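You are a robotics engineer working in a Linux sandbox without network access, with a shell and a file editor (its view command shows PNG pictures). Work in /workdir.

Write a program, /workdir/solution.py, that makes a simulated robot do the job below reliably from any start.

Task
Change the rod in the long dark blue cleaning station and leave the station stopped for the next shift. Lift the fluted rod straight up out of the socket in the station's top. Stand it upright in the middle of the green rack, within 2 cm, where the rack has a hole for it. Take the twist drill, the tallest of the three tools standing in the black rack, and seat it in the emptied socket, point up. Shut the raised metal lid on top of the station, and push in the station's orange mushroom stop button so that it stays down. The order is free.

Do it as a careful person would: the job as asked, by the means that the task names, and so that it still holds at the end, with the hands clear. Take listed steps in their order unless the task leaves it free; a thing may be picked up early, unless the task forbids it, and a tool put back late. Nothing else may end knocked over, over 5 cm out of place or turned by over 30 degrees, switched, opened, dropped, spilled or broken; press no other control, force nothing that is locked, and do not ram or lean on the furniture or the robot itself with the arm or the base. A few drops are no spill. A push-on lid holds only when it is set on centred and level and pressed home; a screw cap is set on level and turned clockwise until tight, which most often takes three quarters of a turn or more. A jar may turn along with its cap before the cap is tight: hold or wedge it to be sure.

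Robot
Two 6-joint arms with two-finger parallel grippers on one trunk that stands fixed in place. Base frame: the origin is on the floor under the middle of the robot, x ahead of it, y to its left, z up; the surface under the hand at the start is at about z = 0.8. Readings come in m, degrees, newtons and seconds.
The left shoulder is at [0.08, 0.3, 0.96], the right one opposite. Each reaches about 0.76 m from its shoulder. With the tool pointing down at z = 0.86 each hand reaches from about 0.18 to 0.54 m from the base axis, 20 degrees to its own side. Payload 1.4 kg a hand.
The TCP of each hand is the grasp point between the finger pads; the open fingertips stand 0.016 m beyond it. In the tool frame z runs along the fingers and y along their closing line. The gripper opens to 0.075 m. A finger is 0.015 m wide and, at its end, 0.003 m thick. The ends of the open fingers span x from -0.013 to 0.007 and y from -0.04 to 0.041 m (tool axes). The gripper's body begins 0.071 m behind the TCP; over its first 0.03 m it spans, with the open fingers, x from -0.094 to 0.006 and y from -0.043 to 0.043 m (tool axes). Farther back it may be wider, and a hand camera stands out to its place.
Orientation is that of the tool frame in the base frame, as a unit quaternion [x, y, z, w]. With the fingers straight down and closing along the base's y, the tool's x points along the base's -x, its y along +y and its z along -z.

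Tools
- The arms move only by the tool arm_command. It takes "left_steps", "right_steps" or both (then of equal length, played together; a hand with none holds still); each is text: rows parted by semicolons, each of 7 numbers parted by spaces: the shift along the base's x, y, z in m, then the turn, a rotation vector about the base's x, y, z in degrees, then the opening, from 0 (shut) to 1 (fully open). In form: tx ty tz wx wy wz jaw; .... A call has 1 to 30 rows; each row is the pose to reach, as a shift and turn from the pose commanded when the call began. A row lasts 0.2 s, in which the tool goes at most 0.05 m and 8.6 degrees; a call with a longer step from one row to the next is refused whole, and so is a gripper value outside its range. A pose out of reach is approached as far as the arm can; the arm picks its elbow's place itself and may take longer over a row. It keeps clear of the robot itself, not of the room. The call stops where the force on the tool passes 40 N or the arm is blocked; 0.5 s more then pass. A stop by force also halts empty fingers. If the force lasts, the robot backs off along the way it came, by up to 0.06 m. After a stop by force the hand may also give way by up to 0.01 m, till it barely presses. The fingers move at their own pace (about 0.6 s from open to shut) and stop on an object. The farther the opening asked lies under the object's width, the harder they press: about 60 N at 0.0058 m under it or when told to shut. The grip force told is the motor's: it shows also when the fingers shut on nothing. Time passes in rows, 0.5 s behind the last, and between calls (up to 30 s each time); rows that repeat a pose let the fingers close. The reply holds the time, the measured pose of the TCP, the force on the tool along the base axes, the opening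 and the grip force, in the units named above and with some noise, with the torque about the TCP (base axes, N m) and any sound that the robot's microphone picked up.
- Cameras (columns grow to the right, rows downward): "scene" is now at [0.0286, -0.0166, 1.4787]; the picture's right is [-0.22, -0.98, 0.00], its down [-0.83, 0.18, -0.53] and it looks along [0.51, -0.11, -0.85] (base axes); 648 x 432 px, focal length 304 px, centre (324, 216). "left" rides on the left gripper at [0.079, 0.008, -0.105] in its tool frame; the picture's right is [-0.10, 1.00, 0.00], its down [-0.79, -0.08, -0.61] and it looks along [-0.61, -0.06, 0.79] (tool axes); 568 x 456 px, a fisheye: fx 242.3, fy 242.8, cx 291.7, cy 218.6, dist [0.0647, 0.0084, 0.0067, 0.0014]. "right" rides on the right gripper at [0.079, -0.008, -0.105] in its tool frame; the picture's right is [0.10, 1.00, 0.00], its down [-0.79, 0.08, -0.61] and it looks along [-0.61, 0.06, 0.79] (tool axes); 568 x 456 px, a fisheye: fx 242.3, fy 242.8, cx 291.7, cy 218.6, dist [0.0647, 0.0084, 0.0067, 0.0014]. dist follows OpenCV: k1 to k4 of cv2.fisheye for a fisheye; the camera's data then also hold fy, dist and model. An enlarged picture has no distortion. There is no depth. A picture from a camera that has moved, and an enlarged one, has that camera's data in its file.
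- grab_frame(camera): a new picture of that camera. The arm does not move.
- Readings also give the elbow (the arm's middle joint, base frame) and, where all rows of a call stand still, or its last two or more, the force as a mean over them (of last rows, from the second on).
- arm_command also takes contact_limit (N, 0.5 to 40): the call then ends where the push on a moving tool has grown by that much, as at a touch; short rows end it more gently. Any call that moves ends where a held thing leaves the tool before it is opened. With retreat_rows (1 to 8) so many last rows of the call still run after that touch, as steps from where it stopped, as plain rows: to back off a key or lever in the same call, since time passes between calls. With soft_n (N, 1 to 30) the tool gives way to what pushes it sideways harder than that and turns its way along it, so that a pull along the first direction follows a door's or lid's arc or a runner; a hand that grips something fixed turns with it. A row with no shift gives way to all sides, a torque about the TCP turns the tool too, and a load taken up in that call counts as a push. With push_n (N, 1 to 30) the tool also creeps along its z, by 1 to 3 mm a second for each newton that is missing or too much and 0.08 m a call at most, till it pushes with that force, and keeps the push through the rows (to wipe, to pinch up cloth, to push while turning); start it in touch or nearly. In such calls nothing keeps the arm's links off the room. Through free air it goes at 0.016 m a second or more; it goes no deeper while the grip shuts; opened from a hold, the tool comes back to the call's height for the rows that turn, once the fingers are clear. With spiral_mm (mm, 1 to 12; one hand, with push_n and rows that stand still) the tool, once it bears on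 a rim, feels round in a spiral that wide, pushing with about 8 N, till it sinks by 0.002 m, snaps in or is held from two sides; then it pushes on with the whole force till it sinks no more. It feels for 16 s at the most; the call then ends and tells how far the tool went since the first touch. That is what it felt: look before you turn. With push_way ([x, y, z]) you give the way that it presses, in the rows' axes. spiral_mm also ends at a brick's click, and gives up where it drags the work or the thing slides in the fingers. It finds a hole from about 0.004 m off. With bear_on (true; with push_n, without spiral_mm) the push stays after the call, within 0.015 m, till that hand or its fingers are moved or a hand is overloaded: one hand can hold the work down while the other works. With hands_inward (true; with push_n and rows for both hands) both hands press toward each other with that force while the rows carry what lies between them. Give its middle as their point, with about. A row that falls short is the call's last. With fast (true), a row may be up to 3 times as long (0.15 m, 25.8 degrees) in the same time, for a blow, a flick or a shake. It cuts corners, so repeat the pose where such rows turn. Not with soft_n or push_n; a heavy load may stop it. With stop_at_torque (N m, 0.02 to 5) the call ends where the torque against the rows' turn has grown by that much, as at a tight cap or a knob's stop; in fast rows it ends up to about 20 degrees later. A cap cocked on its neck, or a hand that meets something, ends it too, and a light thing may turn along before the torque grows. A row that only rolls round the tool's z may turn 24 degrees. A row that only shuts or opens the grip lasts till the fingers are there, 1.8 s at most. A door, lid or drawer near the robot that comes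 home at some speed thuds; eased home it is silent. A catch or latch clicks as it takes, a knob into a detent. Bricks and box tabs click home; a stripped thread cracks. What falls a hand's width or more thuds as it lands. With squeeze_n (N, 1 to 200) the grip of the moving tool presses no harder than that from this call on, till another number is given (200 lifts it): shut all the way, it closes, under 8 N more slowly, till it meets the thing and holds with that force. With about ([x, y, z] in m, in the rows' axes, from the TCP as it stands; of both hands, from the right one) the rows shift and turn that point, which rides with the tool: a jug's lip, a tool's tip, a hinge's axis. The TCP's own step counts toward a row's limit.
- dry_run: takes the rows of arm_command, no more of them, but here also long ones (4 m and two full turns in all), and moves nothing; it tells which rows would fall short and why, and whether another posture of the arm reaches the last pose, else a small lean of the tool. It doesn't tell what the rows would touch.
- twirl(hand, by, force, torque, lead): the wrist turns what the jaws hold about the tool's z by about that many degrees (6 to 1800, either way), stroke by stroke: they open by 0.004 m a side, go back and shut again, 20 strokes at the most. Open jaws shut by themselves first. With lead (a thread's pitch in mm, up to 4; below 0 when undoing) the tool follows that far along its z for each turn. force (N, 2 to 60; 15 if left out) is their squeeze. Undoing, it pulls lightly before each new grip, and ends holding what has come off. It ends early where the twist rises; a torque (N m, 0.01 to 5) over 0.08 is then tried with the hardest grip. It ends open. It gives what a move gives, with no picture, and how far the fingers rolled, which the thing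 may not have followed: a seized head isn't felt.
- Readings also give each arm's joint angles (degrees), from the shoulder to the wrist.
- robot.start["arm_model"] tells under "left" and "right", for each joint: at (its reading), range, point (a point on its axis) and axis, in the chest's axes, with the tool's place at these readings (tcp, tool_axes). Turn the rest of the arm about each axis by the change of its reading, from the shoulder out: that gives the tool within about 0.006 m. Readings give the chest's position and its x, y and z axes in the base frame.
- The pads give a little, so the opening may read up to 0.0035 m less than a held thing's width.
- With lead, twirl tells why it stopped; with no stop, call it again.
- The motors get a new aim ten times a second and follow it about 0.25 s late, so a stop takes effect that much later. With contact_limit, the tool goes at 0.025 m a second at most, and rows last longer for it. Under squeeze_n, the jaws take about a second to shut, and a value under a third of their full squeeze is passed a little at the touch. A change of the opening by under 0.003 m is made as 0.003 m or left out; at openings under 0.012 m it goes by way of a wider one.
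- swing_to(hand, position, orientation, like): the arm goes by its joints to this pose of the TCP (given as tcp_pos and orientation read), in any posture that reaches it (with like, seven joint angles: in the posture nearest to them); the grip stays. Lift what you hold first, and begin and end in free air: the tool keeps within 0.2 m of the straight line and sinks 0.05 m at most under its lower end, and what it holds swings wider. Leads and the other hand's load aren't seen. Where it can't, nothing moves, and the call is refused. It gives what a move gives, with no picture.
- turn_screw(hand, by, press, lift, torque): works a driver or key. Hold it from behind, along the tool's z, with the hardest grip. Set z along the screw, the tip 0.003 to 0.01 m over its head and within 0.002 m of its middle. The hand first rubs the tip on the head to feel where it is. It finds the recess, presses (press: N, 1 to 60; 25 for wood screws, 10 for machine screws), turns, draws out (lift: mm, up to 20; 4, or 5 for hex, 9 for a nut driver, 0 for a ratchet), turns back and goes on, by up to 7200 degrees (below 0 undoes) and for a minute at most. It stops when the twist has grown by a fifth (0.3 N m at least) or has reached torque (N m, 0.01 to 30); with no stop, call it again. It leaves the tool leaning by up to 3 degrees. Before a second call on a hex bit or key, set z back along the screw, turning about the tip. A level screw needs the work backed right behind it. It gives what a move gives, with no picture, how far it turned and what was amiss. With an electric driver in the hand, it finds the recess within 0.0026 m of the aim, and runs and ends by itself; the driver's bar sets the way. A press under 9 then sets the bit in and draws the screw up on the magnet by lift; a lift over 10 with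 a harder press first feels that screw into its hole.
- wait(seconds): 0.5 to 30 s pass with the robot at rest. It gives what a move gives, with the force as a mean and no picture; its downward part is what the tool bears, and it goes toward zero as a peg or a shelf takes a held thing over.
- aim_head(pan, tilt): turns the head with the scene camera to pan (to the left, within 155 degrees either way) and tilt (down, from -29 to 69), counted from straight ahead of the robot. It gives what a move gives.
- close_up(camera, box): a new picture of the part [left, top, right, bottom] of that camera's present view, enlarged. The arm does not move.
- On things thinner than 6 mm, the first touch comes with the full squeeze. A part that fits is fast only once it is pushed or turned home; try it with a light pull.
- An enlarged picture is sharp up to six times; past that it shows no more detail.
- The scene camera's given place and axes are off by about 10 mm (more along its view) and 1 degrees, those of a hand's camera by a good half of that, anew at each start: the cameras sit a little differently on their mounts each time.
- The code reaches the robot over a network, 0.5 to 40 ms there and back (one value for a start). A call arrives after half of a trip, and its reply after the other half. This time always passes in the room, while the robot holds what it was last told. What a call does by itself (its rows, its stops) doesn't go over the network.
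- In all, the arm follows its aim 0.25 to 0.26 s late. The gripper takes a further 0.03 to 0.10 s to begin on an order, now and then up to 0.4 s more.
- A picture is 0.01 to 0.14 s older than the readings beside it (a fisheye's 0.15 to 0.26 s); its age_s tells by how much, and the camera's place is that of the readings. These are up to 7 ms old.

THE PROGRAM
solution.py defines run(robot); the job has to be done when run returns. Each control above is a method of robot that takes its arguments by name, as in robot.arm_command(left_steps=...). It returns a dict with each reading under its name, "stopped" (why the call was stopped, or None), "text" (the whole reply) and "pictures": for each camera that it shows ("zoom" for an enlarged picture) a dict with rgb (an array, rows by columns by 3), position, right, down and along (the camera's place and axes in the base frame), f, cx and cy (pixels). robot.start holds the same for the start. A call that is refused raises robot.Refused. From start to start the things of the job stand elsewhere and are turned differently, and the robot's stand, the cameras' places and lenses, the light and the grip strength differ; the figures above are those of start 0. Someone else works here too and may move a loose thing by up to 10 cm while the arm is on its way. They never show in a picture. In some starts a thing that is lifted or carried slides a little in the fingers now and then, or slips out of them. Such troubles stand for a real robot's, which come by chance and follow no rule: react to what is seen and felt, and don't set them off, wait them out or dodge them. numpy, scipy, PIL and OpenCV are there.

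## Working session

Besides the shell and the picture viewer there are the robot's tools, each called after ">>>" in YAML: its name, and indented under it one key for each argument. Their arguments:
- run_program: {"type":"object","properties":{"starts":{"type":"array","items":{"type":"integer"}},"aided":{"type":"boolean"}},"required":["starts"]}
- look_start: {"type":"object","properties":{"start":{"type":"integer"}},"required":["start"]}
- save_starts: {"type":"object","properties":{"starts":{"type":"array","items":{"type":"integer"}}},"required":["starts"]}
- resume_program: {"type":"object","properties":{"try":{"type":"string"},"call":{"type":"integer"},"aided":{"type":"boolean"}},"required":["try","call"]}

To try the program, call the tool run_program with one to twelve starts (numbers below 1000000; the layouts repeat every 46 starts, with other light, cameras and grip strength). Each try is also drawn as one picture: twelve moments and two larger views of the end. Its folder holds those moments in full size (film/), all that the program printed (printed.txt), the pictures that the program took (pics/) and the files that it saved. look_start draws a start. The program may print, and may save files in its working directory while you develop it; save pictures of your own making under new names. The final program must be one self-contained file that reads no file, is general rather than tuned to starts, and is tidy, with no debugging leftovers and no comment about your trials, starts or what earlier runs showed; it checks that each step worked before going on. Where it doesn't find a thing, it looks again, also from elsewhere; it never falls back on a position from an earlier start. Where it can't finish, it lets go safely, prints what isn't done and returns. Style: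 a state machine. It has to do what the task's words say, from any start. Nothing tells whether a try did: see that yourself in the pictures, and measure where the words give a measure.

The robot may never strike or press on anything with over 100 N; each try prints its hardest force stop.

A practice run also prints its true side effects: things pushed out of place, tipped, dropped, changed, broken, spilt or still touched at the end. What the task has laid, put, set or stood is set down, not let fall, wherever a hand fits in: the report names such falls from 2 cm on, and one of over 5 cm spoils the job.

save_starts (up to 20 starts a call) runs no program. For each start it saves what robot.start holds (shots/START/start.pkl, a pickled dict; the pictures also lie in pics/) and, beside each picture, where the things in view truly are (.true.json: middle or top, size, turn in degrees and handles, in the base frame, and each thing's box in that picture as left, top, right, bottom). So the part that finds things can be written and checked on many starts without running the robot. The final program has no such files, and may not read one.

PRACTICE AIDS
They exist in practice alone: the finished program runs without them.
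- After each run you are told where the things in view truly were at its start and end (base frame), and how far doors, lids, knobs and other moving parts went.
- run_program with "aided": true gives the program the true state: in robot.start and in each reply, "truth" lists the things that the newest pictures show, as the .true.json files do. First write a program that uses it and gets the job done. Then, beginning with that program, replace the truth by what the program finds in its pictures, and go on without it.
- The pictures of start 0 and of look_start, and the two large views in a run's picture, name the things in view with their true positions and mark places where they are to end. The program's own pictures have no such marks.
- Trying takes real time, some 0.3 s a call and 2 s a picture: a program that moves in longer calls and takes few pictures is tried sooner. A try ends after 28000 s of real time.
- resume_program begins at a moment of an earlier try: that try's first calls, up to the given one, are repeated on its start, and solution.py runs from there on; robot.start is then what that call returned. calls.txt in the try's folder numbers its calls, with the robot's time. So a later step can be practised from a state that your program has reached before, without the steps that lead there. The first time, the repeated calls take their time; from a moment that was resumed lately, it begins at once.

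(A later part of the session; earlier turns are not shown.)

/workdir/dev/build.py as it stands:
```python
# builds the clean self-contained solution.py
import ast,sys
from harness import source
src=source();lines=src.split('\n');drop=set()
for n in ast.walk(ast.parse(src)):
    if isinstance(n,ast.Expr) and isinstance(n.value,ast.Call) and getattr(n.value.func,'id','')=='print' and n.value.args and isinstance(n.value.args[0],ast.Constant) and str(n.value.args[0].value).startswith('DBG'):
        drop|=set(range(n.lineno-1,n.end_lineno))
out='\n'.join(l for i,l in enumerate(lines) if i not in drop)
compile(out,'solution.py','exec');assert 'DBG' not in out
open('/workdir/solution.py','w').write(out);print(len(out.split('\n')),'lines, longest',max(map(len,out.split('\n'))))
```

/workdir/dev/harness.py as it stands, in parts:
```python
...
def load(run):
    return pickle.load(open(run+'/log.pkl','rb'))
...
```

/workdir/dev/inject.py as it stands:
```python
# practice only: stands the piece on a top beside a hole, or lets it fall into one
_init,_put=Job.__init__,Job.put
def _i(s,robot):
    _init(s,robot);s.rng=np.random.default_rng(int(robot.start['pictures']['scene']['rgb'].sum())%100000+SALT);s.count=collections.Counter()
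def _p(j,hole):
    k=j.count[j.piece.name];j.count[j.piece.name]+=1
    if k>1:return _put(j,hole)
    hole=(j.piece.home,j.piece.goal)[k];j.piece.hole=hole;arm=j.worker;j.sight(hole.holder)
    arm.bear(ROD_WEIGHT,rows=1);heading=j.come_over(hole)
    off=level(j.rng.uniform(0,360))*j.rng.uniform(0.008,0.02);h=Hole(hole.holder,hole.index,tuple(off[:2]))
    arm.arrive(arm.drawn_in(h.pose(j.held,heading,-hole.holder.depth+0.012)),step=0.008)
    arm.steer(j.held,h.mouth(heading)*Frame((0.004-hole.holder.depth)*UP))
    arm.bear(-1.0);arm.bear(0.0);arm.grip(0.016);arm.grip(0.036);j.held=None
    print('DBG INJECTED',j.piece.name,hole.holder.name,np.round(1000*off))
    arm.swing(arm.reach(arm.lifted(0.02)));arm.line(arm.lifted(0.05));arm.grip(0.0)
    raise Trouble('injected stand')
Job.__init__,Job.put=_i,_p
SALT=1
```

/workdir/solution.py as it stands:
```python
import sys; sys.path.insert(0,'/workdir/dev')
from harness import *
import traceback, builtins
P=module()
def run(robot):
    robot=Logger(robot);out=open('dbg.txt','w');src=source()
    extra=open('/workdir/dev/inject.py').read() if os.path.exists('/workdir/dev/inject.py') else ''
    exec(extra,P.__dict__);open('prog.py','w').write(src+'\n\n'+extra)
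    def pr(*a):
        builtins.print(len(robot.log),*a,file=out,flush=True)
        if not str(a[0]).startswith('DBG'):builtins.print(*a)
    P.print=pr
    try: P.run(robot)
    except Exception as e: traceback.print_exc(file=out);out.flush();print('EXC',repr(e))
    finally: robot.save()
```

View /workdir/pics/m.png

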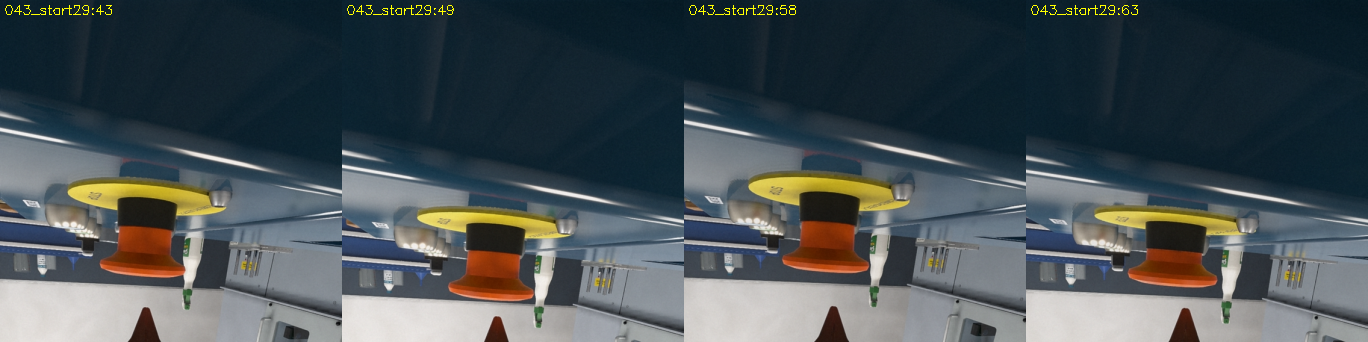

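```bash
cd /workdir/dev; cat ../src/p3_arm.py; python3 - <<'EOF'
from walk import *
log=load('/workdir/runs/043_start29')[1]
for i in (45,46,47):
    n,kw,r=log[i-1];print(i,n,{k:(v if len(str(v))<60 else '...') for k,v in kw.items()},r.get('stopped'),r.get('left_ft_force'),r.get('right_ft_force'))
EOF
```

```text
class Rig:
    """The robot with its latest readings, what it has heard, and its head camera."""

    def __init__(self, robot):
        self.robot = robot
        self.readings = dict(robot.start)
        self.sounds = []

    def call(self, name, **arguments):
        try:
            reply = getattr(self.robot, name)(**arguments)
        except self.robot.Refused as refusal:
            raise Trouble(f'{name} was refused: {refusal}') from refusal
        self.readings.update(reply)
        self.sounds += [line for line in reply['text'].splitlines() if line.startswith('heard')]
        return reply

    def heard(self, sound):
        return any(sound in line for line in self.sounds)

    def picture(self, camera, box=None):
        if box is None:
            return View(self.call('grab_frame', camera=camera)['pictures'][camera])
        return View(self.call('close_up', camera=camera, box=box)['pictures']['zoom'])

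    def head(self, pan, tilt):
        self.call('aim_head', pan=float(pan), tilt=float(tilt))
        return self.picture('scene')


class Arm:
    """One arm with its camera. Poses are true ones, as far as the camera has told the errors of the readings."""

    def __init__(self, rig, name):
        self.rig, self.name = rig, name
        self.side = 1 if name == 'left' else -1
        self.signs = np.array([-self.side, 1, 1, 1, -self.side, -self.side])
        self.bias = np.zeros(6)
        self.mount = np.zeros(3)
        self.evidence = []
        self.aim, self.aim_known = self.read(), False
        self.way = np.zeros(6)
        self.reserve = 0.0
        self.load, self.bearer = 0.0, np.zeros(3)
        self.opening = FULL_OPENING
        self.lens = View(rig.robot.start['pictures'][name]).carried(self.tool().inverse())

    def read(self):
        """The motors' angles, sharpened by the finer reading of the TCP."""
        told = np.array(self.rig.readings[self.name + '_joint angles'])[[0, 1, 3, 4, 5, 6]]
        q = np.radians(told - [0, 0, 0, 0, 90, 0]) * self.signs
        tcp = chain(self.side, q)[0].origin
        shifts = jacobian(self.side, q, tcp)[:3]
        miss = self.rig.readings[self.name + '_tcp_pos'] - tcp
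        return q + shifts.T @ np.linalg.solve(shifts @ shifts.T + 0.01 * np.eye(3), miss)

    def joints(self):
        return self.read() + self.bias

    def tool(self, q=None):
        return chain(self.side, self.joints() if q is None else q)[0]

    def width(self):
        return self.rig.readings[self.name + '_grip_width']

    def look(self, points=None, least=95):
        """A picture from the hand, enlarged round the points if there are any."""
        tool = self.tool() * Frame(self.mount)
        box = None if points is None else self.lens.carried(tool).box(points, least)
        return self.rig.picture(self.name, box).carried(tool * self.tool(self.read()).inverse())

    def would_see(self, tool, points):
        lens = self.lens.carried(tool * Frame(self.mount))
        return lens.shows(lens.project(points)).all()

    def find_camera(self):
        """Looks at the open fingertips against the ceiling, to tell where the camera really sits."""
        shades = []
        for swivel, wrist in ((40, -15), (40, -27), (30, -5), (50, -35), (20, -20), (45, -8)):
            self.swing(np.radians([swivel * self.side, -20, 100, wrist, 0, 0]))
            tool = self.tool()
            view = self.look(tool(FINGERTIPS * [1, 1.7, 1]))
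            bright = cv2.GaussianBlur(view.rgb.max(-1), (0, 0), 0.7)
            shades.append(bright / np.percentile(bright[:len(bright) // 2], 25))
            if len(shades) < 2:
                continue
            tips = find_fingertips(np.maximum(*shades[-2:]), view.project(tool(FINGERTIPS.mean(0)))[0])
            if tips is not None:
                fit = least_squares(lambda shift: (view.project(tool(FINGERTIPS - shift)) - tips).ravel(), np.zeros(3))
                if np.abs(fit.fun).max() < 4 and np.linalg.norm(fit.x) < 0.045:
                    self.mount = fit.x
                    return
        raise Trouble(f'the {self.name} fingertips were not made out')

    def learn(self, frame, height):
        """Works a level thing of known height, just seen, into the joints' errors; gives its frame anew."""
        seen = self.tool().inverse() * frame
        moves = jacobian(self.side, self.joints(), frame.origin)[[4, 3, 2]] * [[1], [-1], [1]]
        misses = np.r_[-frame.up[:2], height - frame.origin[2]] + moves @ self.bias
        self.evidence.append(np.c_[moves, misses] / [[0.008], [0.008], [0.002]])
        rows = np.vstack(self.evidence + [np.c_[np.diag(1 / np.radians([1, 1, 1, 2, 2, 2])), np.zeros(6)]])
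        self.bias = np.linalg.lstsq(rows[:, :6], rows[:, 6], rcond=None)[0]
        seen = self.tool() * seen
        return Frame(seen.origin, align(frame.up, seen.up) @ frame.axes)

    def play(self, aims, **options):
        """Sends these motor aims as rows, split where a step is too long. Tells why it stopped, if it did."""
        rows, aims = [], [np.clip(aim, JOINT_LOW, JOINT_HIGH) for aim in aims]
        for last, aim in zip([self.aim] + aims, aims):
            for parts in itertools.count(1):
                steps = [last + (aim - last) * k / parts for k in range(parts + 1)]
                hops = [self.tool(a).inverse() * self.tool(b) for a, b in zip(steps, steps[1:])]
                if all(np.linalg.norm(h.origin) < 0.045 and np.linalg.norm(rotvec(h.axes)) < 0.14 for h in hops):
                    break
            rows += steps[1:]
        for first in range(0, len(rows), 30):
            start, batch = self.tool(self.aim), rows[first:first + 30]
            table = [[*(tool.origin - start.origin), *np.degrees(rotvec(tool.axes @ start.axes.T)),
                      self.opening / FULL_OPENING] for tool in map(self.tool, batch)]
            text = '; '.join(' '.join(f'{value:.6f}' for value in row) for row in table)
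            stopped = self.rig.call('arm_command', **{self.name + '_steps': text}, **options)['stopped']
            if stopped:
                self.aim, self.aim_known, self.way, self.load = self.read(), False, np.zeros(6), 0.0
                spare = solve(self.side, self.tool(self.aim))[1]
                if 'force' in stopped and spare < UNUSED_REACH:
                    self.reserve = max(self.reserve, spare)
                return stopped
            self.aim = batch[-1]
        self.aim_known &= np.abs(self.aim - self.read()).max() < 0.15
        return None

    def move(self, aims):
        stopped = self.play(aims + aims[-1:])
        if stopped:
            raise Trouble(f'the {self.name} arm was stopped: {stopped}')

    def friction(self, q):
        return FRICTION + FRICTION_BY_REACH * np.linalg.norm((self.tool(q).origin - SHOULDER * [1, self.side, 1])[:2])

    def lead(self, q):
        """How far the motors' aim must lie ahead of the joints, for their friction and for the load."""
        give = jacobian(self.side, q, self.tool(q)(self.bearer))[2] / STIFFNESS
        return self.way * self.friction(q) + self.load * give

    def follow(self, path, afresh=False):
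        """Takes the joints along a path.

        What the motors now lag beyond their lead is kept up on short moves, and dropped if the move starts afresh.
        """
        at, aims = self.joints(), []
        lag = 0 if afresh else np.clip(self.aim - self.read() - self.lead(at), -0.035, 0.035)
        for q in path:
            moving = np.abs(q - at) > 0.001
            self.way = np.where(moving, np.sign(q - at), self.way)
            at = np.where(moving, q, at)
            aims.append(at - self.bias + lag + self.lead(at))
        self.move(aims)

    def bear(self, load, bearer=np.zeros(3), rows=3):
        """Makes a point of the tool bear so many newtons, or press down if under zero. Tells of a stop."""
        before = self.lead(self.joints())
        self.load, self.bearer = load, bearer
        change = self.lead(self.joints()) - before
        return self.play([self.aim + change * k / rows for k in range(1, rows + 1)])

    def dip(self):
        """The turn of the shoulder joint that lowers the TCP by one unit."""
        return np.eye(6)[1] / -jacobian(self.side, self.joints(), self.tool().origin)[2, 1]

    def lower(self, depth, sway=0.0):
        """Goes on down from a fine position by the shoulder joint alone; then the wrist sways so far to each side."""
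        steps = [(0.5, 0), (1, 0)] + [(1, side) for side in (0.5, 1, 0.3, -0.4, -1, -0.4, 0) if sway]
        self.move([self.aim + self.dip() * depth * part + np.eye(6)[4] * sway * side for part, side in steps])

    def approach(self, aim):
        """Draws back from a motor aim and comes down to it, so that friction and play act alike each time."""
        q, dip = self.joints(), self.dip()
        back = -APPROACH * RUN_UP
        back = back + dip * (jacobian(self.side, q, self.tool().origin)[2] @ back)
        slack, above = 2 * APPROACH * self.friction(q), aim - 0.01 * dip
        self.way = APPROACH
        start = above + back - slack
        self.move([above - slack * (dip != 0), start, start, above, (above + aim) / 2, aim])

    def steer(self, held, goal, gain=1.0):
        """Brings a held frame nearer to the goal's place and, as far as the arm allows, its up to the goal's."""
        q = self.joints()
        foot = self.tool() * held
        weights = np.array([1, 1, 1, 0.03, 0.03])
        miss = np.r_[goal.origin - foot.origin, np.cross(foot.up, goal.up)[:2]] * weights
        moves = jacobian(self.side, q, foot.origin)[:5] * weights[:, None]
        effort = np.diag([0.02, 0.02, 0.02, 0.015, 0.015, 0.03])
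        change = lsq_linear(np.vstack([moves, effort]), np.r_[gain * miss, np.zeros(6)], method='bvls',
                            bounds=(JOINT_LOW - self.aim, JOINT_HIGH - self.aim)).x
        self.approach(self.aim + change + (APPROACH - self.way) * self.friction(q))

    def spare(self, tool):
        """How much farther than to a pose the arm could stretch without being stopped by its own friction."""
        return solve(self.side, tool)[1] - self.reserve

    def leeway(self, tool):
        """Degrees left to a joint's limit at a pose, or the like measure of what is left to the arm's full stretch."""
        q, spare = solve(self.side, tool)
        left = np.r_[np.delete(q - self.bias - JOINT_LOW, 2), JOINT_HIGH - q + self.bias]
        return min(np.degrees(left.min()), 600 * (spare - self.reserve))

    def reach(self, tool):
        if self.leeway(tool) < -6:
            raise Trouble(f'the {self.name} arm cannot reach {np.round(tool.origin, 3)}')
        return np.clip(solve(self.side, tool)[0], JOINT_LOW + self.bias, JOINT_HIGH + self.bias)

    def drawn_in(self, tool):
        """A pose brought so much nearer to the shoulder as the arm's length asks."""
        for _ in range(2):
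            short = max(UNUSED_REACH - self.spare(tool), 0)
            tool = tool.shifted(-short * level(bearing(self.side, tool.origin)))
        return tool

    def lifted(self, rise):
        return self.drawn_in(self.tool().shifted(rise * UP))

    def line(self, goal, step=0.02):
        """Moves the tool along a straight line."""
        start = self.tool()
        hop = start.inverse() * goal
        change = np.r_[hop.origin, rotvec(hop.axes)]
        count = int(max(np.linalg.norm(change[:3]) / step, np.linalg.norm(change[3:]) / 0.09)) + 1
        self.follow([self.reach(start.moved(change * k / count)) for k in range(1, count + 1)])

    def arrive(self, goal, step=0.02):
        """Moves along a straight line, and makes up for what the soft joints fall short."""
        for _ in range(3):
            self.line(goal, step)
            if np.linalg.norm(self.tool().origin - goal.origin) < 0.005:
                break

    def swing(self, *goals):
        """Moves all joints evenly to each set of angles in turn, easing in and out."""
        path = []
        for start, goal in zip((self.joints(),) + goals, goals):
            count = int(np.abs(goal - start).max() / 0.07) + 2
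            path += [start + (goal - start) * (1 - np.cos(np.pi * k / count)) / 2 for k in range(1, count + 1)]
        self.follow(path, afresh=True)

    def grip(self, opening):
        self.opening = opening
        self.play([self.aim] * 5)

    def shut_slowly(self):
        """Shuts the fingers so softly that they do not flick a thing away, and then grips hard."""
        self.opening = 0.0
        self.play([self.aim] * 10, squeeze_n=6)
        self.play([self.aim] * 3, squeeze_n=200)

    def anchor(self, q):
        """Swings to these motor angles by the robot's own planner, which makes the aim known exactly."""
        tool = self.tool(q)
        told = np.degrees(q * self.signs) + [0, 0, 0, 0, 90, 0]
        self.rig.call('swing_to', hand=self.name, position=tool.origin.tolist(),
                      orientation=Rotation.from_matrix(tool.axes).as_quat().tolist(),
                      like=np.insert(told, 2, 0.0).tolist())
        self.aim, self.aim_known, self.way = q.copy(), True, np.zeros(6)
45 arm_command {'right_steps': '...'} None [0.7, -1.6, 0.0] [4.5, 0.3, 5.4]
46 arm_command {'right_steps': '...'} stopped in row 4 (right hand): the arm was blocked (hand on something outside); the commanded pose is now the measured one [0.7, 0.0, 0.3] [1.6, 0.7, 0.1]
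47 arm_command {'right_steps': '...'} None [0.5, 0.0, -0.3] [-0.2, -0.2, -0.3]
```

```bash
cd /workdir/dev; rm -f inject.py; python3 build.py && python3 lint.py; cp ../solution.py ../old/solution_clean_044.py; head -60 ../solution.py; grep -c DBG ../solution.py
```

```text
1933 lines, longest 120
never used run
never used __call__
never used __mul__
attrs never read []
methods never read []
[(1920, "print(f'{state.__name__}: {trouble}')"), (1932, "print(f'Not done: {left}.')")]
"""Changes the rod in the cleaning station, shuts its lid and presses its stop button."""
import collections
import contextlib
import copy
import dataclasses
import itertools

import cv2
import numpy as np
from scipy import ndimage
from scipy.optimize import least_squares, lsq_linear
from scipy.spatial.transform import Rotation

UP = np.array([0.0, 0.0, 1.0])
TABLE = 0.8

# The arm: shoulder, link lengths, joint ranges, stiffness (N m / rad) and friction as an angle,
# which at the shoulder grows with each metre of reach.
SHOULDER = np.array([0.06, 0.3, 0.96])
SHOULDER_OUT, UPPER_ARM, WRIST = 0.02, 0.264, 0.0738
FOREARM = np.array([-0.06, 0.0, 0.245])
HAND = np.array([0.044, 0.0, 0.1665])
JOINT_LOW = np.radians([-148, -88, 25, -88, -88, -118])
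JOINT_HIGH = np.radians([148, 118, 175, 88, 88, 118])
STIFFNESS = np.array([80.0, 80.0, 80.0, 10.0, 10.0, 10.0])
FRICTION = np.radians([0.2, 0.0, 0.5, 0.5, 0.2, 0.25])
FRICTION_BY_REACH = np.radians([0.0, 1.4, 0.0, 0.0, 0.0, 0.0])
FULL_OPENING = 0.075

# The reach left unused where there is a choice, since a straight arm's friction reads as a great force.
UNUSED_REACH = 0.007

# The way from which each joint comes to a fine position, and how far it draws back to do so.
APPROACH = np.array([1, 1, -1, 1, 1, 1])
RUN_UP = np.radians([0.6, 0.0, 0.7, 0.7, 0.7, 0.7])


class Trouble(Exception):
    """A step did not work out."""


def unit(v):
    return v / np.linalg.norm(v, axis=-1, keepdims=True)


def turn(rotvec):
    return Rotation.from_rotvec(rotvec).as_matrix()


def rotvec(matrix):
    return Rotation.from_matrix(matrix).as_rotvec()


def spin(axis, angle):
    """The rotation about the x, y or z axis (0, 1, 2)."""
    i, j = (axis + 1) % 3, (axis + 2) % 3
    matrix = np.eye(3)
    matrix[i, i] = matrix[j, j] = np.cos(angle)
    matrix[j, i] = np.sin(angle)
    matrix[i, j] = -matrix[j, i]
0
```

>>> run_program:
  starts: [236,237,238,239,240,241,242,243,244,245,246,247]
  aided: false

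```text
start 236: the program ran to its end; ended at 319 s after 227 calls; force stops 0; side effects: none; picture: runs/044_start236/film.png
truly, at the start (base frame, m): fluted ball-nose rod middle [0.742, 0.061, 0.906], turned 0.0 degrees; finished rod rack middle [0.373, 0.115, 0.817], turned 126.0 degrees; carbide drill middle [0.45, -0.184, 0.852], turned 141.0 degrees; station rod socket top [0.742, 0.061, 0.856], turned 0.0 degrees; demagnetiser lid middle [0.764, 0.01, 0.946], turned to 105.0 degrees (shut 0.0, open 105.0); station emergency stop middle [0.696, -0.337, 0.899], slid to 0.0 (shut 0.0, open 0.006); short end mill middle [0.382, 0.168, 0.844], turned 126.0 degrees; short end mill middle [0.488, -0.184, 0.844], turned -125.0 degrees; thick end mill middle [0.535, 0.283, 0.81], turned -90.0 degrees; red rod tray middle [0.535, 0.295, 0.808], turned 0.0 degrees; incoming rod rack middle [0.45, -0.165, 0.817], turned 0.0 degrees; short end mill middle [0.412, -0.146, 0.844], turned 47.0 degrees; grey rod tray middle [0.535, -0.32, 0.808], turned 0.0 degrees; carbide rod blank middle [0.535, -0.358, 0.809], turned -90.0 degrees; green rod tray middle [0.535, 0.155, 0.808], turned 0.0 degrees
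truly, at the end (base frame, m): fluted ball-nose rod middle [0.375, 0.113, 0.858], turned -14.0 degrees; finished rod rack middle [0.376, 0.113, 0.817], turned 126.0 degrees; carbide drill middle [0.742, 0.061, 0.901], turned -140.0 degrees; station rod socket top [0.742, 0.061, 0.856], turned 0.0 degrees; demagnetiser lid middle [0.764, -0.073, 0.874], turned to -0.0 degrees (shut 0.0, open 105.0); station emergency stop middle [0.696, -0.337, 0.893], slid to 0.006 (shut 0.0, open 0.006)
truly, parts that move: demagnetiser lid turns from 0 (shut) to 105 (open) degrees: 105 at the start, -0 to 105 on the way, -0 at the end; station emergency stop slides from 0 (shut) to 6 (open) mm: 0 at the start, 0 to 6 on the way, 6 at the end; stop button slides from 0 (shut) to 4 (open) mm: -0 at the start, -0 to -0 on the way, -0 at the end; blow button slides from 0 (shut) to 4 (open) mm: -0 at the start, -0 to -0 on the way, -0 at the end; demag button slides from 0 (shut) to 4 (open) mm: -0 at the start, -0 to -0 on the way, -0 at the end; station power selector turns from 0 (shut) to 60 (open) degrees: 60 at the start, 60 to 60 on the way, 60 at the end; gauge lifting lever slides from 0 (shut) to 22 (open) mm: -0 at the start, -0 to -0 on the way, -0 at the end; reset button slides from 0 (shut) to 4 (open) mm: -0 at the start, -0 to -0 on the way, -0 at the end

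start 237: the program ran to its end; ended at 334 s after 238 calls; force stops 0; side effects: none; picture: runs/044_start237/film.png
truly, at the start (base frame, m): fluted ball-nose rod middle [0.742, 0.061, 0.906], turned 0.0 degrees; finished rod rack middle [0.254, 0.073, 0.817], turned 105.0 degrees; carbide drill middle [0.271, -0.119, 0.852], turned 141.0 degrees; station rod socket top [0.742, 0.061, 0.856], turned 0.0 degrees; demagnetiser lid middle [0.764, 0.01, 0.946], turned to 105.0 degrees (shut 0.0, open 105.0); station emergency stop middle [0.696, -0.337, 0.899], slid to 0.0 (shut 0.0, open 0.006); thick end mill middle [0.356, 0.348, 0.81], turned -90.0 degrees; red rod tray middle [0.356, 0.36, 0.808], turned 0.0 degrees; green rod tray middle [0.356, 0.22, 0.808], turned 0.0 degrees; grey rod tray middle [0.535, -0.32, 0.808], turned 0.0 degrees; carbide rod blank middle [0.535, -0.358, 0.809], turned -90.0 degrees; short end mill middle [0.309, -0.119, 0.844], turned -125.0 degrees; short end mill middle [0.281, 0.119, 0.844], turned 105.0 degrees; incoming rod rack middle [0.271, -0.1, 0.817], turned 0.0 degrees; short end mill middle [0.233, -0.081, 0.844], turned 47.0 degrees
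truly, at the end (base frame, m): fluted ball-nose rod middle [0.253, 0.073, 0.858], turned -59.0 degrees; finished rod rack middle [0.254, 0.073, 0.817], turned 105.0 degrees; carbide drill middle [0.742, 0.061, 0.901], turned -131.0 degrees; station rod socket top [0.742, 0.061, 0.856], turned 0.0 degrees; demagnetiser lid middle [0.764, -0.073, 0.874], turned to -0.0 degrees (shut 0.0, open 105.0); station emergency stop middle [0.696, -0.337, 0.893], slid to 0.006 (shut 0.0, open 0.006)
truly, parts that move: demagnetiser lid turns from 0 (shut) to 105 (open) degrees: 105 at the start, -0 to 105 on the way, -0 at the end; station emergency stop slides from 0 (shut) to 6 (open) mm: 0 at the start, 0 to 6 on the way, 6 at the end; station power selector turns from 0 (shut) to 60 (open) degrees: 60 at the start, 60 to 60 on the way, 60 at the end; gauge lifting lever slides from 0 (shut) to 22 (open) mm: -0 at the start, -0 to -0 on the way, -0 at the end; blow button slides from 0 (shut) to 4 (open) mm: -0 at the start, -0 to -0 on the way, -0 at the end; stop button slides from 0 (shut) to 4 (open) mm: -0 at the start, -0 to -0 on the way, -0 at the end; demag button slides from 0 (shut) to 4 (open) mm: -0 at the start, -0 to -0 on the way, -0 at the end; reset button slides from 0 (shut) to 4 (open) mm: -0 at the start, -0 to -0 on the way, -0 at the end

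start 238: the program ran to its end; ended at 307 s after 223 calls; force stops 0; side effects: none; picture: runs/044_start238/film.png
truly, at the start (base frame, m): fluted ball-nose rod middle [0.742, 0.311, 0.906], turned 0.0 degrees; finished rod rack middle [0.453, 0.308, 0.817], turned 91.0 degrees; carbide drill middle [0.403, 0.131, 0.852], turned 141.0 degrees; station rod socket top [0.742, 0.311, 0.856], turned 0.0 degrees; demagnetiser lid middle [0.764, 0.26, 0.946], turned to 105.0 degrees (shut 0.0, open 105.0); station emergency stop middle [0.696, -0.087, 0.899], slid to 0.0 (shut 0.0, open 0.006); short end mill middle [0.49, 0.347, 0.844], turned 91.0 degrees; short end mill middle [0.365, 0.169, 0.844], turned 47.0 degrees; incoming rod rack middle [0.403, 0.15, 0.817], turned 0.0 degrees; short end mill middle [0.441, 0.131, 0.844], turned -125.0 degrees; green rod tray middle [0.488, 0.47, 0.808], turned 0.0 degrees; carbide rod blank middle [0.535, -0.108, 0.809], turned -90.0 degrees; grey rod tray middle [0.535, -0.07, 0.808], turned 0.0 degrees; thick end mill middle [0.488, 0.598, 0.81], turned -90.0 degrees; red rod tray middle [0.488, 0.61, 0.808], turned 0.0 degrees; tube cap middle [0.5, -0.615, 0.901], turned 0.0 degrees
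truly, at the end (base frame, m): fluted ball-nose rod middle [0.453, 0.308, 0.858], turned -2.0 degrees; finished rod rack middle [0.454, 0.308, 0.817], turned 91.0 degrees; carbide drill middle [0.742, 0.311, 0.901], turned 93.0 degrees; station rod socket top [0.742, 0.311, 0.856], turned 0.0 degrees; demagnetiser lid middle [0.764, 0.177, 0.874], turned to -0.0 degrees (shut 0.0, open 105.0); station emergency stop middle [0.696, -0.087, 0.893], slid to 0.006 (shut 0.0, open 0.006)
truly, parts that move: demagnetiser lid turns from 0 (shut) to 105 (open) degrees: 105 at the start, -0 to 105 on the way, -0 at the end; station emergency stop slides from 0 (shut) to 6 (open) mm: 0 at the start, 0 to 6 on the way, 6 at the end; gauge lifting lever slides from 0 (shut) to 22 (open) mm: -0 at the start, -0 to -0 on the way, -0 at the end; blow button slides from 0 (shut) to 4 (open) mm: -0 at the start, -0 to -0 on the way, -0 at the end; stop button slides from 0 (shut) to 4 (open) mm: -0 at the start, -0 to -0 on the way, -0 at the end; station power selector turns from 0 (shut) to 60 (open) degrees: 60 at the start, 60 to 60 on the way, 60 at the end; demag button slides from 0 (shut) to 4 (open) mm: -0 at the start, -0 to -0 on the way, -0 at the end; reset button slides from 0 (shut) to 4 (open) mm: -0 at the start, -0 to -0 on the way, -0 at the end

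start 239: the program ran to its end; ended at 301 s after 209 calls; force stops 0; side effects: none; picture: runs/044_start239/film.png
truly, at the start (base frame, m): fluted ball-nose rod middle [0.742, 0.211, 0.906], turned 0.0 degrees; finished rod rack middle [0.377, 0.27, 0.817], turned 25.0 degrees; carbide drill middle [0.45, -0.042, 0.852], turned 141.0 degrees; station rod socket top [0.742, 0.211, 0.856], turned 0.0 degrees; demagnetiser lid middle [0.764, 0.16, 0.946], turned to 105.0 degrees (shut 0.0, open 105.0); station emergency stop middle [0.696, -0.187, 0.899], slid to 0.0 (shut 0.0, open 0.006); short end mill middle [0.427, 0.251, 0.844], turned 25.0 degrees; green rod tray middle [0.535, 0.297, 0.808], turned 0.0 degrees; carbide rod blank middle [0.535, -0.208, 0.809], turned -90.0 degrees; thick end mill middle [0.535, 0.425, 0.81], turned -90.0 degrees; grey rod tray middle [0.535, -0.17, 0.808], turned 0.0 degrees; red rod tray middle [0.535, 0.437, 0.808], turned 0.0 degrees; short end mill middle [0.488, -0.042, 0.844], turned -125.0 degrees; incoming rod rack middle [0.45, -0.023, 0.817], turned 0.0 degrees; short end mill middle [0.412, -0.004, 0.844], turned 47.0 degrees; gauge lifting lever middle [0.675, -0.61, 0.876], slid to -0.0 (shut 0.0, open 0.022)
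truly, at the end (base frame, m): fluted ball-nose rod middle [0.377, 0.27, 0.858], turned 20.0 degrees; finished rod rack middle [0.377, 0.27, 0.817], turned 25.0 degrees; carbide drill middle [0.742, 0.211, 0.901], turned 103.0 degrees; station rod socket top [0.742, 0.211, 0.856], turned 0.0 degrees; demagnetiser lid middle [0.764, 0.077, 0.874], turned to -0.0 degrees (shut 0.0, open 105.0); station emergency stop middle [0.696, -0.187, 0.893], slid to 0.006 (shut 0.0, open 0.006)
truly, parts that move: demagnetiser lid turns from 0 (shut) to 105 (open) degrees: 105 at the start, -0 to 105 on the way, -0 at the end; station emergency stop slides from 0 (shut) to 6 (open) mm: 0 at the start, 0 to 6 on the way, 6 at the end; gauge lifting lever slides from 0 (shut) to 22 (open) mm: -0 at the start, -0 to -0 on the way, -0 at the end; station power selector turns from 0 (shut) to 60 (open) degrees: 60 at the start, 60 to 60 on the way, 60 at the end; blow button slides from 0 (shut) to 4 (open) mm: -0 at the start, -0 to -0 on the way, -0 at the end; demag button slides from 0 (shut) to 4 (open) mm: -0 at the start, -0 to -0 on the way, -0 at the end; reset button slides from 0 (shut) to 4 (open) mm: -0 at the start, -0 to -0 on the way, -0 at the end; stop button slides from 0 (shut) to 4 (open) mm: -0 at the start, -0 to -0 on the way, -0 at the end

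start 240: the program ran to its end; ended at 300 s after 215 calls; force stops 0; side effects: none; picture: runs/044_start240/film.png
truly, at the start (base frame, m): fluted ball-nose rod middle [0.742, 0.261, 0.906], turned 0.0 degrees; finished rod rack middle [0.406, 0.266, 0.817], turned 179.0 degrees; carbide drill middle [0.332, 0.081, 0.852], turned 141.0 degrees; station rod socket top [0.742, 0.261, 0.856], turned 0.0 degrees; demagnetiser lid middle [0.764, 0.21, 0.946], turned to 105.0 degrees (shut 0.0, open 105.0); station emergency stop middle [0.696, -0.137, 0.899], slid to 0.0 (shut 0.0, open 0.006); short end mill middle [0.368, 0.304, 0.844], turned 179.0 degrees; green rod tray middle [0.417, 0.42, 0.808], turned 0.0 degrees; carbide rod blank middle [0.535, -0.158, 0.809], turned -90.0 degrees; short end mill middle [0.294, 0.119, 0.844], turned 47.0 degrees; incoming rod rack middle [0.332, 0.1, 0.817], turned 0.0 degrees; short end mill middle [0.37, 0.081, 0.844], turned -125.0 degrees; grey rod tray middle [0.535, -0.12, 0.808], turned 0.0 degrees; thick end mill middle [0.417, 0.548, 0.81], turned -90.0 degrees; red rod tray middle [0.417, 0.56, 0.808], turned 0.0 degrees; gauge lifting lever middle [0.675, -0.56, 0.876], slid to -0.0 (shut 0.0, open 0.022)
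truly, at the end (base frame, m): fluted ball-nose rod middle [0.409, 0.266, 0.858], turned 23.0 degrees; finished rod rack middle [0.409, 0.266, 0.817], turned 179.0 degrees; carbide drill middle [0.743, 0.261, 0.901], turned 99.0 degrees; station rod socket top [0.742, 0.261, 0.856], turned 0.0 degrees; demagnetiser lid middle [0.764, 0.127, 0.874], turned to -0.0 degrees (shut 0.0, open 105.0); station emergency stop middle [0.696, -0.137, 0.893], slid to 0.006 (shut 0.0, open 0.006)
truly, parts that move: demagnetiser lid turns from 0 (shut) to 105 (open) degrees: 105 at the start, -0 to 105 on the way, -0 at the end; station emergency stop slides from 0 (shut) to 6 (open) mm: 0 at the start, 0 to 6 on the way, 6 at the end; gauge lifting lever slides from 0 (shut) to 22 (open) mm: -0 at the start, -0 to -0 on the way, -0 at the end; station power selector turns from 0 (shut) to 60 (open) degrees: 60 at the start, 60 to 60 on the way, 60 at the end; blow button slides from 0 (shut) to 4 (open) mm: -0 at the start, -0 to -0 on the way, -0 at the end; stop button slides from 0 (shut) to 4 (open) mm: -0 at the start, -0 to -0 on the way, -0 at the end; demag button slides from 0 (shut) to 4 (open) mm: -0 at the start, -0 to -0 on the way, -0 at the end; reset button slides from 0 (shut) to 4 (open) mm: -0 at the start, -0 to -0 on the way, -0 at the end

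start 241: the program ran to its end; ended at 306 s after 219 calls; force stops 0; side effects: none; picture: runs/044_start241/film.png
truly, at the start (base frame, m): fluted ball-nose rod middle [0.742, 0.061, 0.906], turned 0.0 degrees; finished rod rack middle [0.349, 0.056, 0.817], turned -98.0 degrees; carbide drill middle [0.45, -0.184, 0.852], turned 141.0 degrees; station rod socket top [0.742, 0.061, 0.856], turned 0.0 degrees; demagnetiser lid middle [0.764, 0.01, 0.946], turned to 105.0 degrees (shut 0.0, open 105.0); station emergency stop middle [0.696, -0.337, 0.899], slid to 0.0 (shut 0.0, open 0.006); short end mill middle [0.488, -0.184, 0.844], turned -125.0 degrees; incoming rod rack middle [0.45, -0.165, 0.817], turned 0.0 degrees; short end mill middle [0.412, -0.146, 0.844], turned 47.0 degrees; grey rod tray middle [0.535, -0.32, 0.808], turned 0.0 degrees; thick end mill middle [0.535, 0.283, 0.81], turned -90.0 degrees; red rod tray middle [0.535, 0.295, 0.808], turned 0.0 degrees; carbide rod blank middle [0.535, -0.358, 0.809], turned -90.0 degrees; green rod tray middle [0.535, 0.155, 0.808], turned 0.0 degrees; short end mill middle [0.306, 0.024, 0.844], turned -98.0 degrees
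truly, at the end (base frame, m): fluted ball-nose rod middle [0.348, 0.057, 0.858], turned -21.0 degrees; finished rod rack middle [0.349, 0.056, 0.817], turned -98.0 degrees; carbide drill middle [0.742, 0.061, 0.901], turned -168.0 degrees; station rod socket top [0.742, 0.061, 0.856], turned 0.0 degrees; demagnetiser lid middle [0.764, -0.073, 0.874], turned to -0.0 degrees (shut 0.0, open 105.0); station emergency stop middle [0.696, -0.337, 0.893], slid to 0.006 (shut 0.0, open 0.006)
truly, parts that move: demagnetiser lid turns from 0 (shut) to 105 (open) degrees: 105 at the start, -0 to 105 on the way, -0 at the end; station emergency stop slides from 0 (shut) to 6 (open) mm: 0 at the start, 0 to 6 on the way, 6 at the end; stop button slides from 0 (shut) to 4 (open) mm: -0 at the start, -0 to -0 on the way, -0 at the end; blow button slides from 0 (shut) to 4 (open) mm: -0 at the start, -0 to -0 on the way, -0 at the end; station power selector turns from 0 (shut) to 60 (open) degrees: 60 at the start, 60 to 60 on the way, 60 at the end; gauge lifting lever slides from 0 (shut) to 22 (open) mm: -0 at the start, -0 to -0 on the way, -0 at the end; demag button slides from 0 (shut) to 4 (open) mm: -0 at the start, -0 to -0 on the way, -0 at the end; reset button slides from 0 (shut) to 4 (open) mm: -0 at the start, -0 to -0 on the way, -0 at the end

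start 242: the program ran to its end; ended at 281 s after 212 calls; force stops 0; side effects: none; picture: runs/044_start242/film.png
truly, at the start (base frame, m): fluted ball-nose rod middle [0.742, -0.139, 0.906], turned 0.0 degrees; finished rod rack middle [0.274, -0.101, 0.817], turned 97.0 degrees; carbide drill middle [0.371, -0.314, 0.852], turned 143.0 degrees; station rod socket top [0.742, -0.139, 0.856], turned 0.0 degrees; demagnetiser lid middle [0.764, -0.19, 0.946], turned to 105.0 degrees (shut 0.0, open 105.0); station emergency stop middle [0.696, -0.537, 0.899], slid to 0.0 (shut 0.0, open 0.006); short end mill middle [0.409, -0.313, 0.844], turned -124.0 degrees; incoming rod rack middle [0.37, -0.295, 0.817], turned 2.0 degrees; short end mill middle [0.332, -0.277, 0.844], turned 49.0 degrees; red rod tray middle [0.455, 0.16, 0.808], turned 0.0 degrees; thick end mill middle [0.455, 0.148, 0.81], turned -90.0 degrees; grey rod tray middle [0.535, -0.52, 0.808], turned 0.0 degrees; short end mill middle [0.307, -0.059, 0.844], turned 97.0 degrees; carbide rod blank middle [0.535, -0.558, 0.809], turned -90.0 degrees; green rod tray middle [0.455, 0.02, 0.808], turned 0.0 degrees; stop button middle [0.757, -0.511, 0.882], slid to -0.0 (shut 0.0, open 0.004)
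truly, at the end (base frame, m): fluted ball-nose rod middle [0.274, -0.101, 0.858], turned 66.0 degrees; finished rod rack middle [0.274, -0.101, 0.817], turned 97.0 degrees; carbide drill middle [0.742, -0.139, 0.901], turned 116.0 degrees; station rod socket top [0.742, -0.139, 0.856], turned 0.0 degrees; demagnetiser lid middle [0.764, -0.273, 0.874], turned to -0.0 degrees (shut 0.0, open 105.0); station emergency stop middle [0.696, -0.537, 0.893], slid to 0.006 (shut 0.0, open 0.006)
truly, parts that move: demagnetiser lid turns from 0 (shut) to 105 (open) degrees: 105 at the start, -0 to 105 on the way, -0 at the end; station emergency stop slides from 0 (shut) to 6 (open) mm: 0 at the start, 0 to 6 on the way, 6 at the end; stop button slides from 0 (shut) to 4 (open) mm: -0 at the start, -0 to -0 on the way, -0 at the end; station power selector turns from 0 (shut) to 60 (open) degrees: 60 at the start, 60 to 60 on the way, 60 at the end; blow button slides from 0 (shut) to 4 (open) mm: -0 at the start, -0 to -0 on the way, -0 at the end; reset button slides from 0 (shut) to 4 (open) mm: -0 at the start, -0 to -0 on the way, -0 at the end; demag button slides from 0 (shut) to 4 (open) mm: -0 at the start, -0 to -0 on the way, -0 at the end; gauge lifting lever slides from 0 (shut) to 22 (open) mm: -0 at the start, -0 to -0 on the way, -0 at the end

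start 243: the program ran to its end; ended at 355 s after 220 calls; force stops 0; side effects: none; picture: runs/044_start243/film.png
truly, at the start (base frame, m): fluted ball-nose rod middle [0.742, 0.061, 0.906], turned 0.0 degrees; finished rod rack middle [0.364, 0.076, 0.817], turned 159.0 degrees; carbide drill middle [0.415, -0.119, 0.852], turned 141.0 degrees; station rod socket top [0.742, 0.061, 0.856], turned 0.0 degrees; demagnetiser lid middle [0.764, 0.01, 0.946], turned to 105.0 degrees (shut 0.0, open 105.0); station emergency stop middle [0.696, -0.337, 0.899], slid to 0.0 (shut 0.0, open 0.006); thick end mill middle [0.5, 0.348, 0.81], turned -90.0 degrees; red rod tray middle [0.5, 0.36, 0.808], turned 0.0 degrees; green rod tray middle [0.5, 0.22, 0.808], turned 0.0 degrees; grey rod tray middle [0.535, -0.32, 0.808], turned 0.0 degrees; carbide rod blank middle [0.535, -0.358, 0.809], turned -90.0 degrees; short end mill middle [0.342, 0.125, 0.844], turned 159.0 degrees; short end mill middle [0.453, -0.119, 0.844], turned -125.0 degrees; incoming rod rack middle [0.415, -0.1, 0.817], turned 0.0 degrees; short end mill middle [0.377, -0.081, 0.844], turned 47.0 degrees
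truly, at the end (base frame, m): fluted ball-nose rod middle [0.364, 0.077, 0.858], turned 57.0 degrees; finished rod rack middle [0.364, 0.076, 0.817], turned 159.0 degrees; carbide drill middle [0.743, 0.061, 0.901], turned -120.0 degrees; station rod socket top [0.742, 0.061, 0.856], turned 0.0 degrees; demagnetiser lid middle [0.764, -0.073, 0.874], turned to -0.0 degrees (shut 0.0, open 105.0); station emergency stop middle [0.696, -0.337, 0.893], slid to 0.006 (shut 0.0, open 0.006)
truly, parts that move: demagnetiser lid turns from 0 (shut) to 105 (open) degrees: 105 at the start, -0 to 105 on the way, -0 at the end; station emergency stop slides from 0 (shut) to 6 (open) mm: 0 at the start, 0 to 6 on the way, 6 at the end; station power selector turns from 0 (shut) to 60 (open) degrees: 60 at the start, 60 to 60 on the way, 60 at the end; gauge lifting lever slides from 0 (shut) to 22 (open) mm: -0 at the start, -0 to -0 on the way, -0 at the end; blow button slides from 0 (shut) to 4 (open) mm: -0 at the start, -0 to -0 on the way, -0 at the end; stop button slides from 0 (shut) to 4 (open) mm: -0 at the start, -0 to -0 on the way, -0 at the end; demag button slides from 0 (shut) to 4 (open) mm: -0 at the start, -0 to -0 on the way, -0 at the end; reset button slides from 0 (shut) to 4 (open) mm: -0 at the start, -0 to -0 on the way, -0 at the end

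start 244: the program ran to its end; ended at 290 s after 199 calls; force stops 0; side effects: none; picture: runs/044_start244/film.png
truly, at the start (base frame, m): fluted ball-nose rod middle [0.742, 0.161, 0.906], turned 0.0 degrees; finished rod rack middle [0.411, 0.106, 0.817], turned 73.0 degrees; carbide drill middle [0.45, -0.091, 0.852], turned 141.0 degrees; station rod socket top [0.742, 0.161, 0.856], turned 0.0 degrees; demagnetiser lid middle [0.764, 0.11, 0.946], turned to 105.0 degrees (shut 0.0, open 105.0); station emergency stop middle [0.696, -0.237, 0.899], slid to 0.0 (shut 0.0, open 0.006); carbide rod blank middle [0.535, -0.258, 0.809], turned -90.0 degrees; green rod tray middle [0.535, 0.248, 0.808], turned 0.0 degrees; thick end mill middle [0.535, 0.376, 0.81], turned -90.0 degrees; grey rod tray middle [0.535, -0.22, 0.808], turned 0.0 degrees; red rod tray middle [0.535, 0.388, 0.808], turned 0.0 degrees; short end mill middle [0.458, 0.131, 0.844], turned 73.0 degrees; short end mill middle [0.488, -0.091, 0.844], turned -125.0 degrees; incoming rod rack middle [0.45, -0.072, 0.817], turned 0.0 degrees; short end mill middle [0.412, -0.053, 0.844], turned 47.0 degrees
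truly, at the end (base frame, m): fluted ball-nose rod middle [0.411, 0.106, 0.858], turned -19.0 degrees; finished rod rack middle [0.411, 0.106, 0.817], turned 73.0 degrees; carbide drill middle [0.743, 0.161, 0.901], turned 108.0 degrees; station rod socket top [0.742, 0.161, 0.856], turned 0.0 degrees; demagnetiser lid middle [0.764, 0.027, 0.874], turned to -0.0 degrees (shut 0.0, open 105.0); station emergency stop middle [0.696, -0.237, 0.893], slid to 0.006 (shut 0.0, open 0.006)
truly, parts that move: demagnetiser lid turns from 0 (shut) to 105 (open) degrees: 105 at the start, -0 to 105 on the way, -0 at the end; station emergency stop slides from 0 (shut) to 6 (open) mm: 0 at the start, 0 to 6 on the way, 6 at the end; station power selector turns from 0 (shut) to 60 (open) degrees: 60 at the start, 60 to 60 on the way, 60 at the end; gauge lifting lever slides from 0 (shut) to 22 (open) mm: -0 at the start, -0 to -0 on the way, -0 at the end; blow button slides from 0 (shut) to 4 (open) mm: -0 at the start, -0 to -0 on the way, -0 at the end; stop button slides from 0 (shut) to 4 (open) mm: -0 at the start, -0 to -0 on the way, -0 at the end; demag button slides from 0 (shut) to 4 (open) mm: -0 at the start, -0 to -0 on the way, -0 at the end; reset button slides from 0 (shut) to 4 (open) mm: -0 at the start, -0 to -0 on the way, -0 at the end

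start 245: the program ran to its end; ended at 503 s after 384 calls; force stops 0; side effects: none; picture: runs/044_start245/film.png
truly, at the start (base frame, m): fluted ball-nose rod middle [0.742, 0.061, 0.906], turned 0.0 degrees; finished rod rack middle [0.37, 0.223, 0.817], turned 93.0 degrees; carbide drill middle [0.45, -0.044, 0.852], turned 141.0 degrees; station rod socket top [0.742, 0.061, 0.856], turned 0.0 degrees; demagnetiser lid middle [0.764, 0.01, 0.946], turned to 105.0 degrees (shut 0.0, open 105.0); station emergency stop middle [0.696, -0.337, 0.899], slid to 0.0 (shut 0.0, open 0.006); short end mill middle [0.406, 0.263, 0.844], turned 93.0 degrees; grey rod tray middle [0.535, -0.32, 0.808], turned 0.0 degrees; carbide rod blank middle [0.535, -0.358, 0.809], turned -90.0 degrees; green rod tray middle [0.535, 0.295, 0.808], turned 0.0 degrees; thick end mill middle [0.535, 0.423, 0.81], turned -90.0 degrees; short end mill middle [0.488, -0.044, 0.844], turned -125.0 degrees; red rod tray middle [0.535, 0.435, 0.808], turned 0.0 degrees; incoming rod rack middle [0.45, -0.025, 0.817], turned 0.0 degrees; short end mill middle [0.412, -0.006, 0.844], turned 47.0 degrees
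truly, at the end (base frame, m): fluted ball-nose rod middle [0.37, 0.223, 0.858], turned -8.0 degrees; finished rod rack middle [0.37, 0.223, 0.817], turned 93.0 degrees; carbide drill middle [0.742, 0.061, 0.901], turned 86.0 degrees; station rod socket top [0.742, 0.061, 0.856], turned 0.0 degrees; demagnetiser lid middle [0.764, -0.073, 0.874], turned to -0.0 degrees (shut 0.0, open 105.0); station emergency stop middle [0.696, -0.337, 0.893], slid to 0.006 (shut 0.0, open 0.006)
truly, parts that move: demagnetiser lid turns from 0 (shut) to 105 (open) degrees: 105 at the start, -0 to 105 on the way, -0 at the end; station emergency stop slides from 0 (shut) to 6 (open) mm: 0 at the start, 0 to 6 on the way, 6 at the end; station power selector turns from 0 (shut) to 60 (open) degrees: 60 at the start, 60 to 60 on the way, 60 at the end; gauge lifting lever slides from 0 (shut) to 22 (open) mm: -0 at the start, -0 to -0 on the way, -0 at the end; blow button slides from 0 (shut) to 4 (open) mm: -0 at the start, -0 to -0 on the way, -0 at the end; stop button slides from 0 (shut) to 4 (open) mm: -0 at the start, -0 to -0 on the way, -0 at the end; demag button slides from 0 (shut) to 4 (open) mm: -0 at the start, -0 to -0 on the way, -0 at the end; reset button slides from 0 (shut) to 4 (open) mm: -0 at the start, -0 to -0 on the way, -0 at the end
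set_piece: the socket was lost from view
set_piece: the socket was lost from view

start 246: the program ran to its end; ended at 304 s after 212 calls; force stops 0; side effects: none; picture: runs/044_start246/film.png
truly, at the start (base frame, m): fluted ball-nose rod middle [0.742, 0.061, 0.906], turned 0.0 degrees; finished rod rack middle [0.26, 0.119, 0.817], turned -156.0 degrees; carbide drill middle [0.362, -0.119, 0.852], turned 141.0 degrees; station rod socket top [0.742, 0.061, 0.856], turned 0.0 degrees; demagnetiser lid middle [0.764, 0.01, 0.946], turned to 105.0 degrees (shut 0.0, open 105.0); station emergency stop middle [0.696, -0.337, 0.899], slid to 0.0 (shut 0.0, open 0.006); thick end mill middle [0.447, 0.348, 0.81], turned -90.0 degrees; red rod tray middle [0.447, 0.36, 0.808], turned 0.0 degrees; green rod tray middle [0.447, 0.22, 0.808], turned 0.0 degrees; grey rod tray middle [0.535, -0.32, 0.808], turned 0.0 degrees; carbide rod blank middle [0.535, -0.358, 0.809], turned -90.0 degrees; short end mill middle [0.4, -0.119, 0.844], turned -125.0 degrees; incoming rod rack middle [0.362, -0.1, 0.817], turned 0.0 degrees; short end mill middle [0.324, -0.081, 0.844], turned 47.0 degrees; short end mill middle [0.21, 0.138, 0.844], turned -156.0 degrees
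truly, at the end (base frame, m): fluted ball-nose rod middle [0.26, 0.119, 0.858], turned -57.0 degrees; finished rod rack middle [0.26, 0.119, 0.817], turned -156.0 degrees; carbide drill middle [0.742, 0.061, 0.901], turned -116.0 degrees; station rod socket top [0.742, 0.061, 0.856], turned 0.0 degrees; demagnetiser lid middle [0.764, -0.073, 0.874], turned to -0.0 degrees (shut 0.0, open 105.0); station emergency stop middle [0.696, -0.337, 0.893], slid to 0.006 (shut 0.0, open 0.006)
truly, parts that move: demagnetiser lid turns from 0 (shut) to 105 (open) degrees: 105 at the start, -0 to 105 on the way, -0 at the end; station emergency stop slides from 0 (shut) to 6 (open) mm: 0 at the start, 0 to 6 on the way, 6 at the end; station power selector turns from 0 (shut) to 60 (open) degrees: 60 at the start, 60 to 60 on the way, 60 at the end; gauge lifting lever slides from 0 (shut) to 22 (open) mm: -0 at the start, -0 to -0 on the way, -0 at the end; blow button slides from 0 (shut) to 4 (open) mm: -0 at the start, -0 to -0 on the way, -0 at the end; stop button slides from 0 (shut) to 4 (open) mm: -0 at the start, -0 to -0 on the way, -0 at the end; demag button slides from 0 (shut) to 4 (open) mm: -0 at the start, -0 to -0 on the way, -0 at the end; reset button slides from 0 (shut) to 4 (open) mm: -0 at the start, -0 to -0 on the way, -0 at the end

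start 247: the program ran to its end; ended at 532 s after 377 calls; force stops 0; side effects: none; picture: runs/044_start247/film.png
truly, at the start (base frame, m): fluted ball-nose rod middle [0.742, 0.061, 0.906], turned 0.0 degrees; finished rod rack middle [0.379, 0.089, 0.817], turned 91.0 degrees; carbide drill middle [0.336, -0.119, 0.852], turned 141.0 degrees; station rod socket top [0.742, 0.061, 0.856], turned 0.0 degrees; demagnetiser lid middle [0.764, 0.01, 0.946], turned to 105.0 degrees (shut 0.0, open 105.0); station emergency stop middle [0.696, -0.337, 0.899], slid to 0.0 (shut 0.0, open 0.006); thick end mill middle [0.421, 0.348, 0.81], turned -90.0 degrees; red rod tray middle [0.421, 0.36, 0.808], turned 0.0 degrees; green rod tray middle [0.421, 0.22, 0.808], turned 0.0 degrees; grey rod tray middle [0.535, -0.32, 0.808], turned 0.0 degrees; carbide rod blank middle [0.535, -0.358, 0.809], turned -90.0 degrees; short end mill middle [0.416, 0.128, 0.844], turned 91.0 degrees; short end mill middle [0.374, -0.119, 0.844], turned -125.0 degrees; incoming rod rack middle [0.336, -0.1, 0.817], turned 0.0 degrees; short end mill middle [0.298, -0.081, 0.844], turned 47.0 degrees
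truly, at the end (base frame, m): fluted ball-nose rod middle [0.364, 0.102, 0.858], turned 0.0 degrees; finished rod rack middle [0.364, 0.102, 0.817], turned 81.0 degrees; carbide drill middle [0.742, 0.061, 0.901], turned -170.0 degrees; station rod socket top [0.742, 0.061, 0.856], turned 0.0 degrees; demagnetiser lid middle [0.764, -0.073, 0.874], turned to -0.0 degrees (shut 0.0, open 105.0); station emergency stop middle [0.696, -0.337, 0.893], slid to 0.006 (shut 0.0, open 0.006)
truly, parts that move: demagnetiser lid turns from 0 (shut) to 105 (open) degrees: 105 at the start, -0 to 105 on the way, -0 at the end; station emergency stop slides from 0 (shut) to 6 (open) mm: 0 at the start, 0 to 6 on the way, 6 at the end; station power selector turns from 0 (shut) to 60 (open) degrees: 60 at the start, 60 to 60 on the way, 60 at the end; gauge lifting lever slides from 0 (shut) to 22 (open) mm: -0 at the start, -0 to -0 on the way, -0 at the end; blow button slides from 0 (shut) to 4 (open) mm: -0 at the start, -0 to -0 on the way, -0 at the end; stop button slides from 0 (shut) to 4 (open) mm: -0 at the start, -0 to -0 on the way, -0 at the end; demag button slides from 0 (shut) to 4 (open) mm: -0 at the start, -0 to -0 on the way, -0 at the end; reset button slides from 0 (shut) to 4 (open) mm: -0 at the start, -0 to -0 on the way, -0 at the end
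take_piece: the left arm was stopped: stopped in row 4 (left hand): the held thing left the tool; the commanded pose is now the measured one
fetch_piece: the rod was not made out where it lies
set_piece: the rod does not go down in the green rack
```

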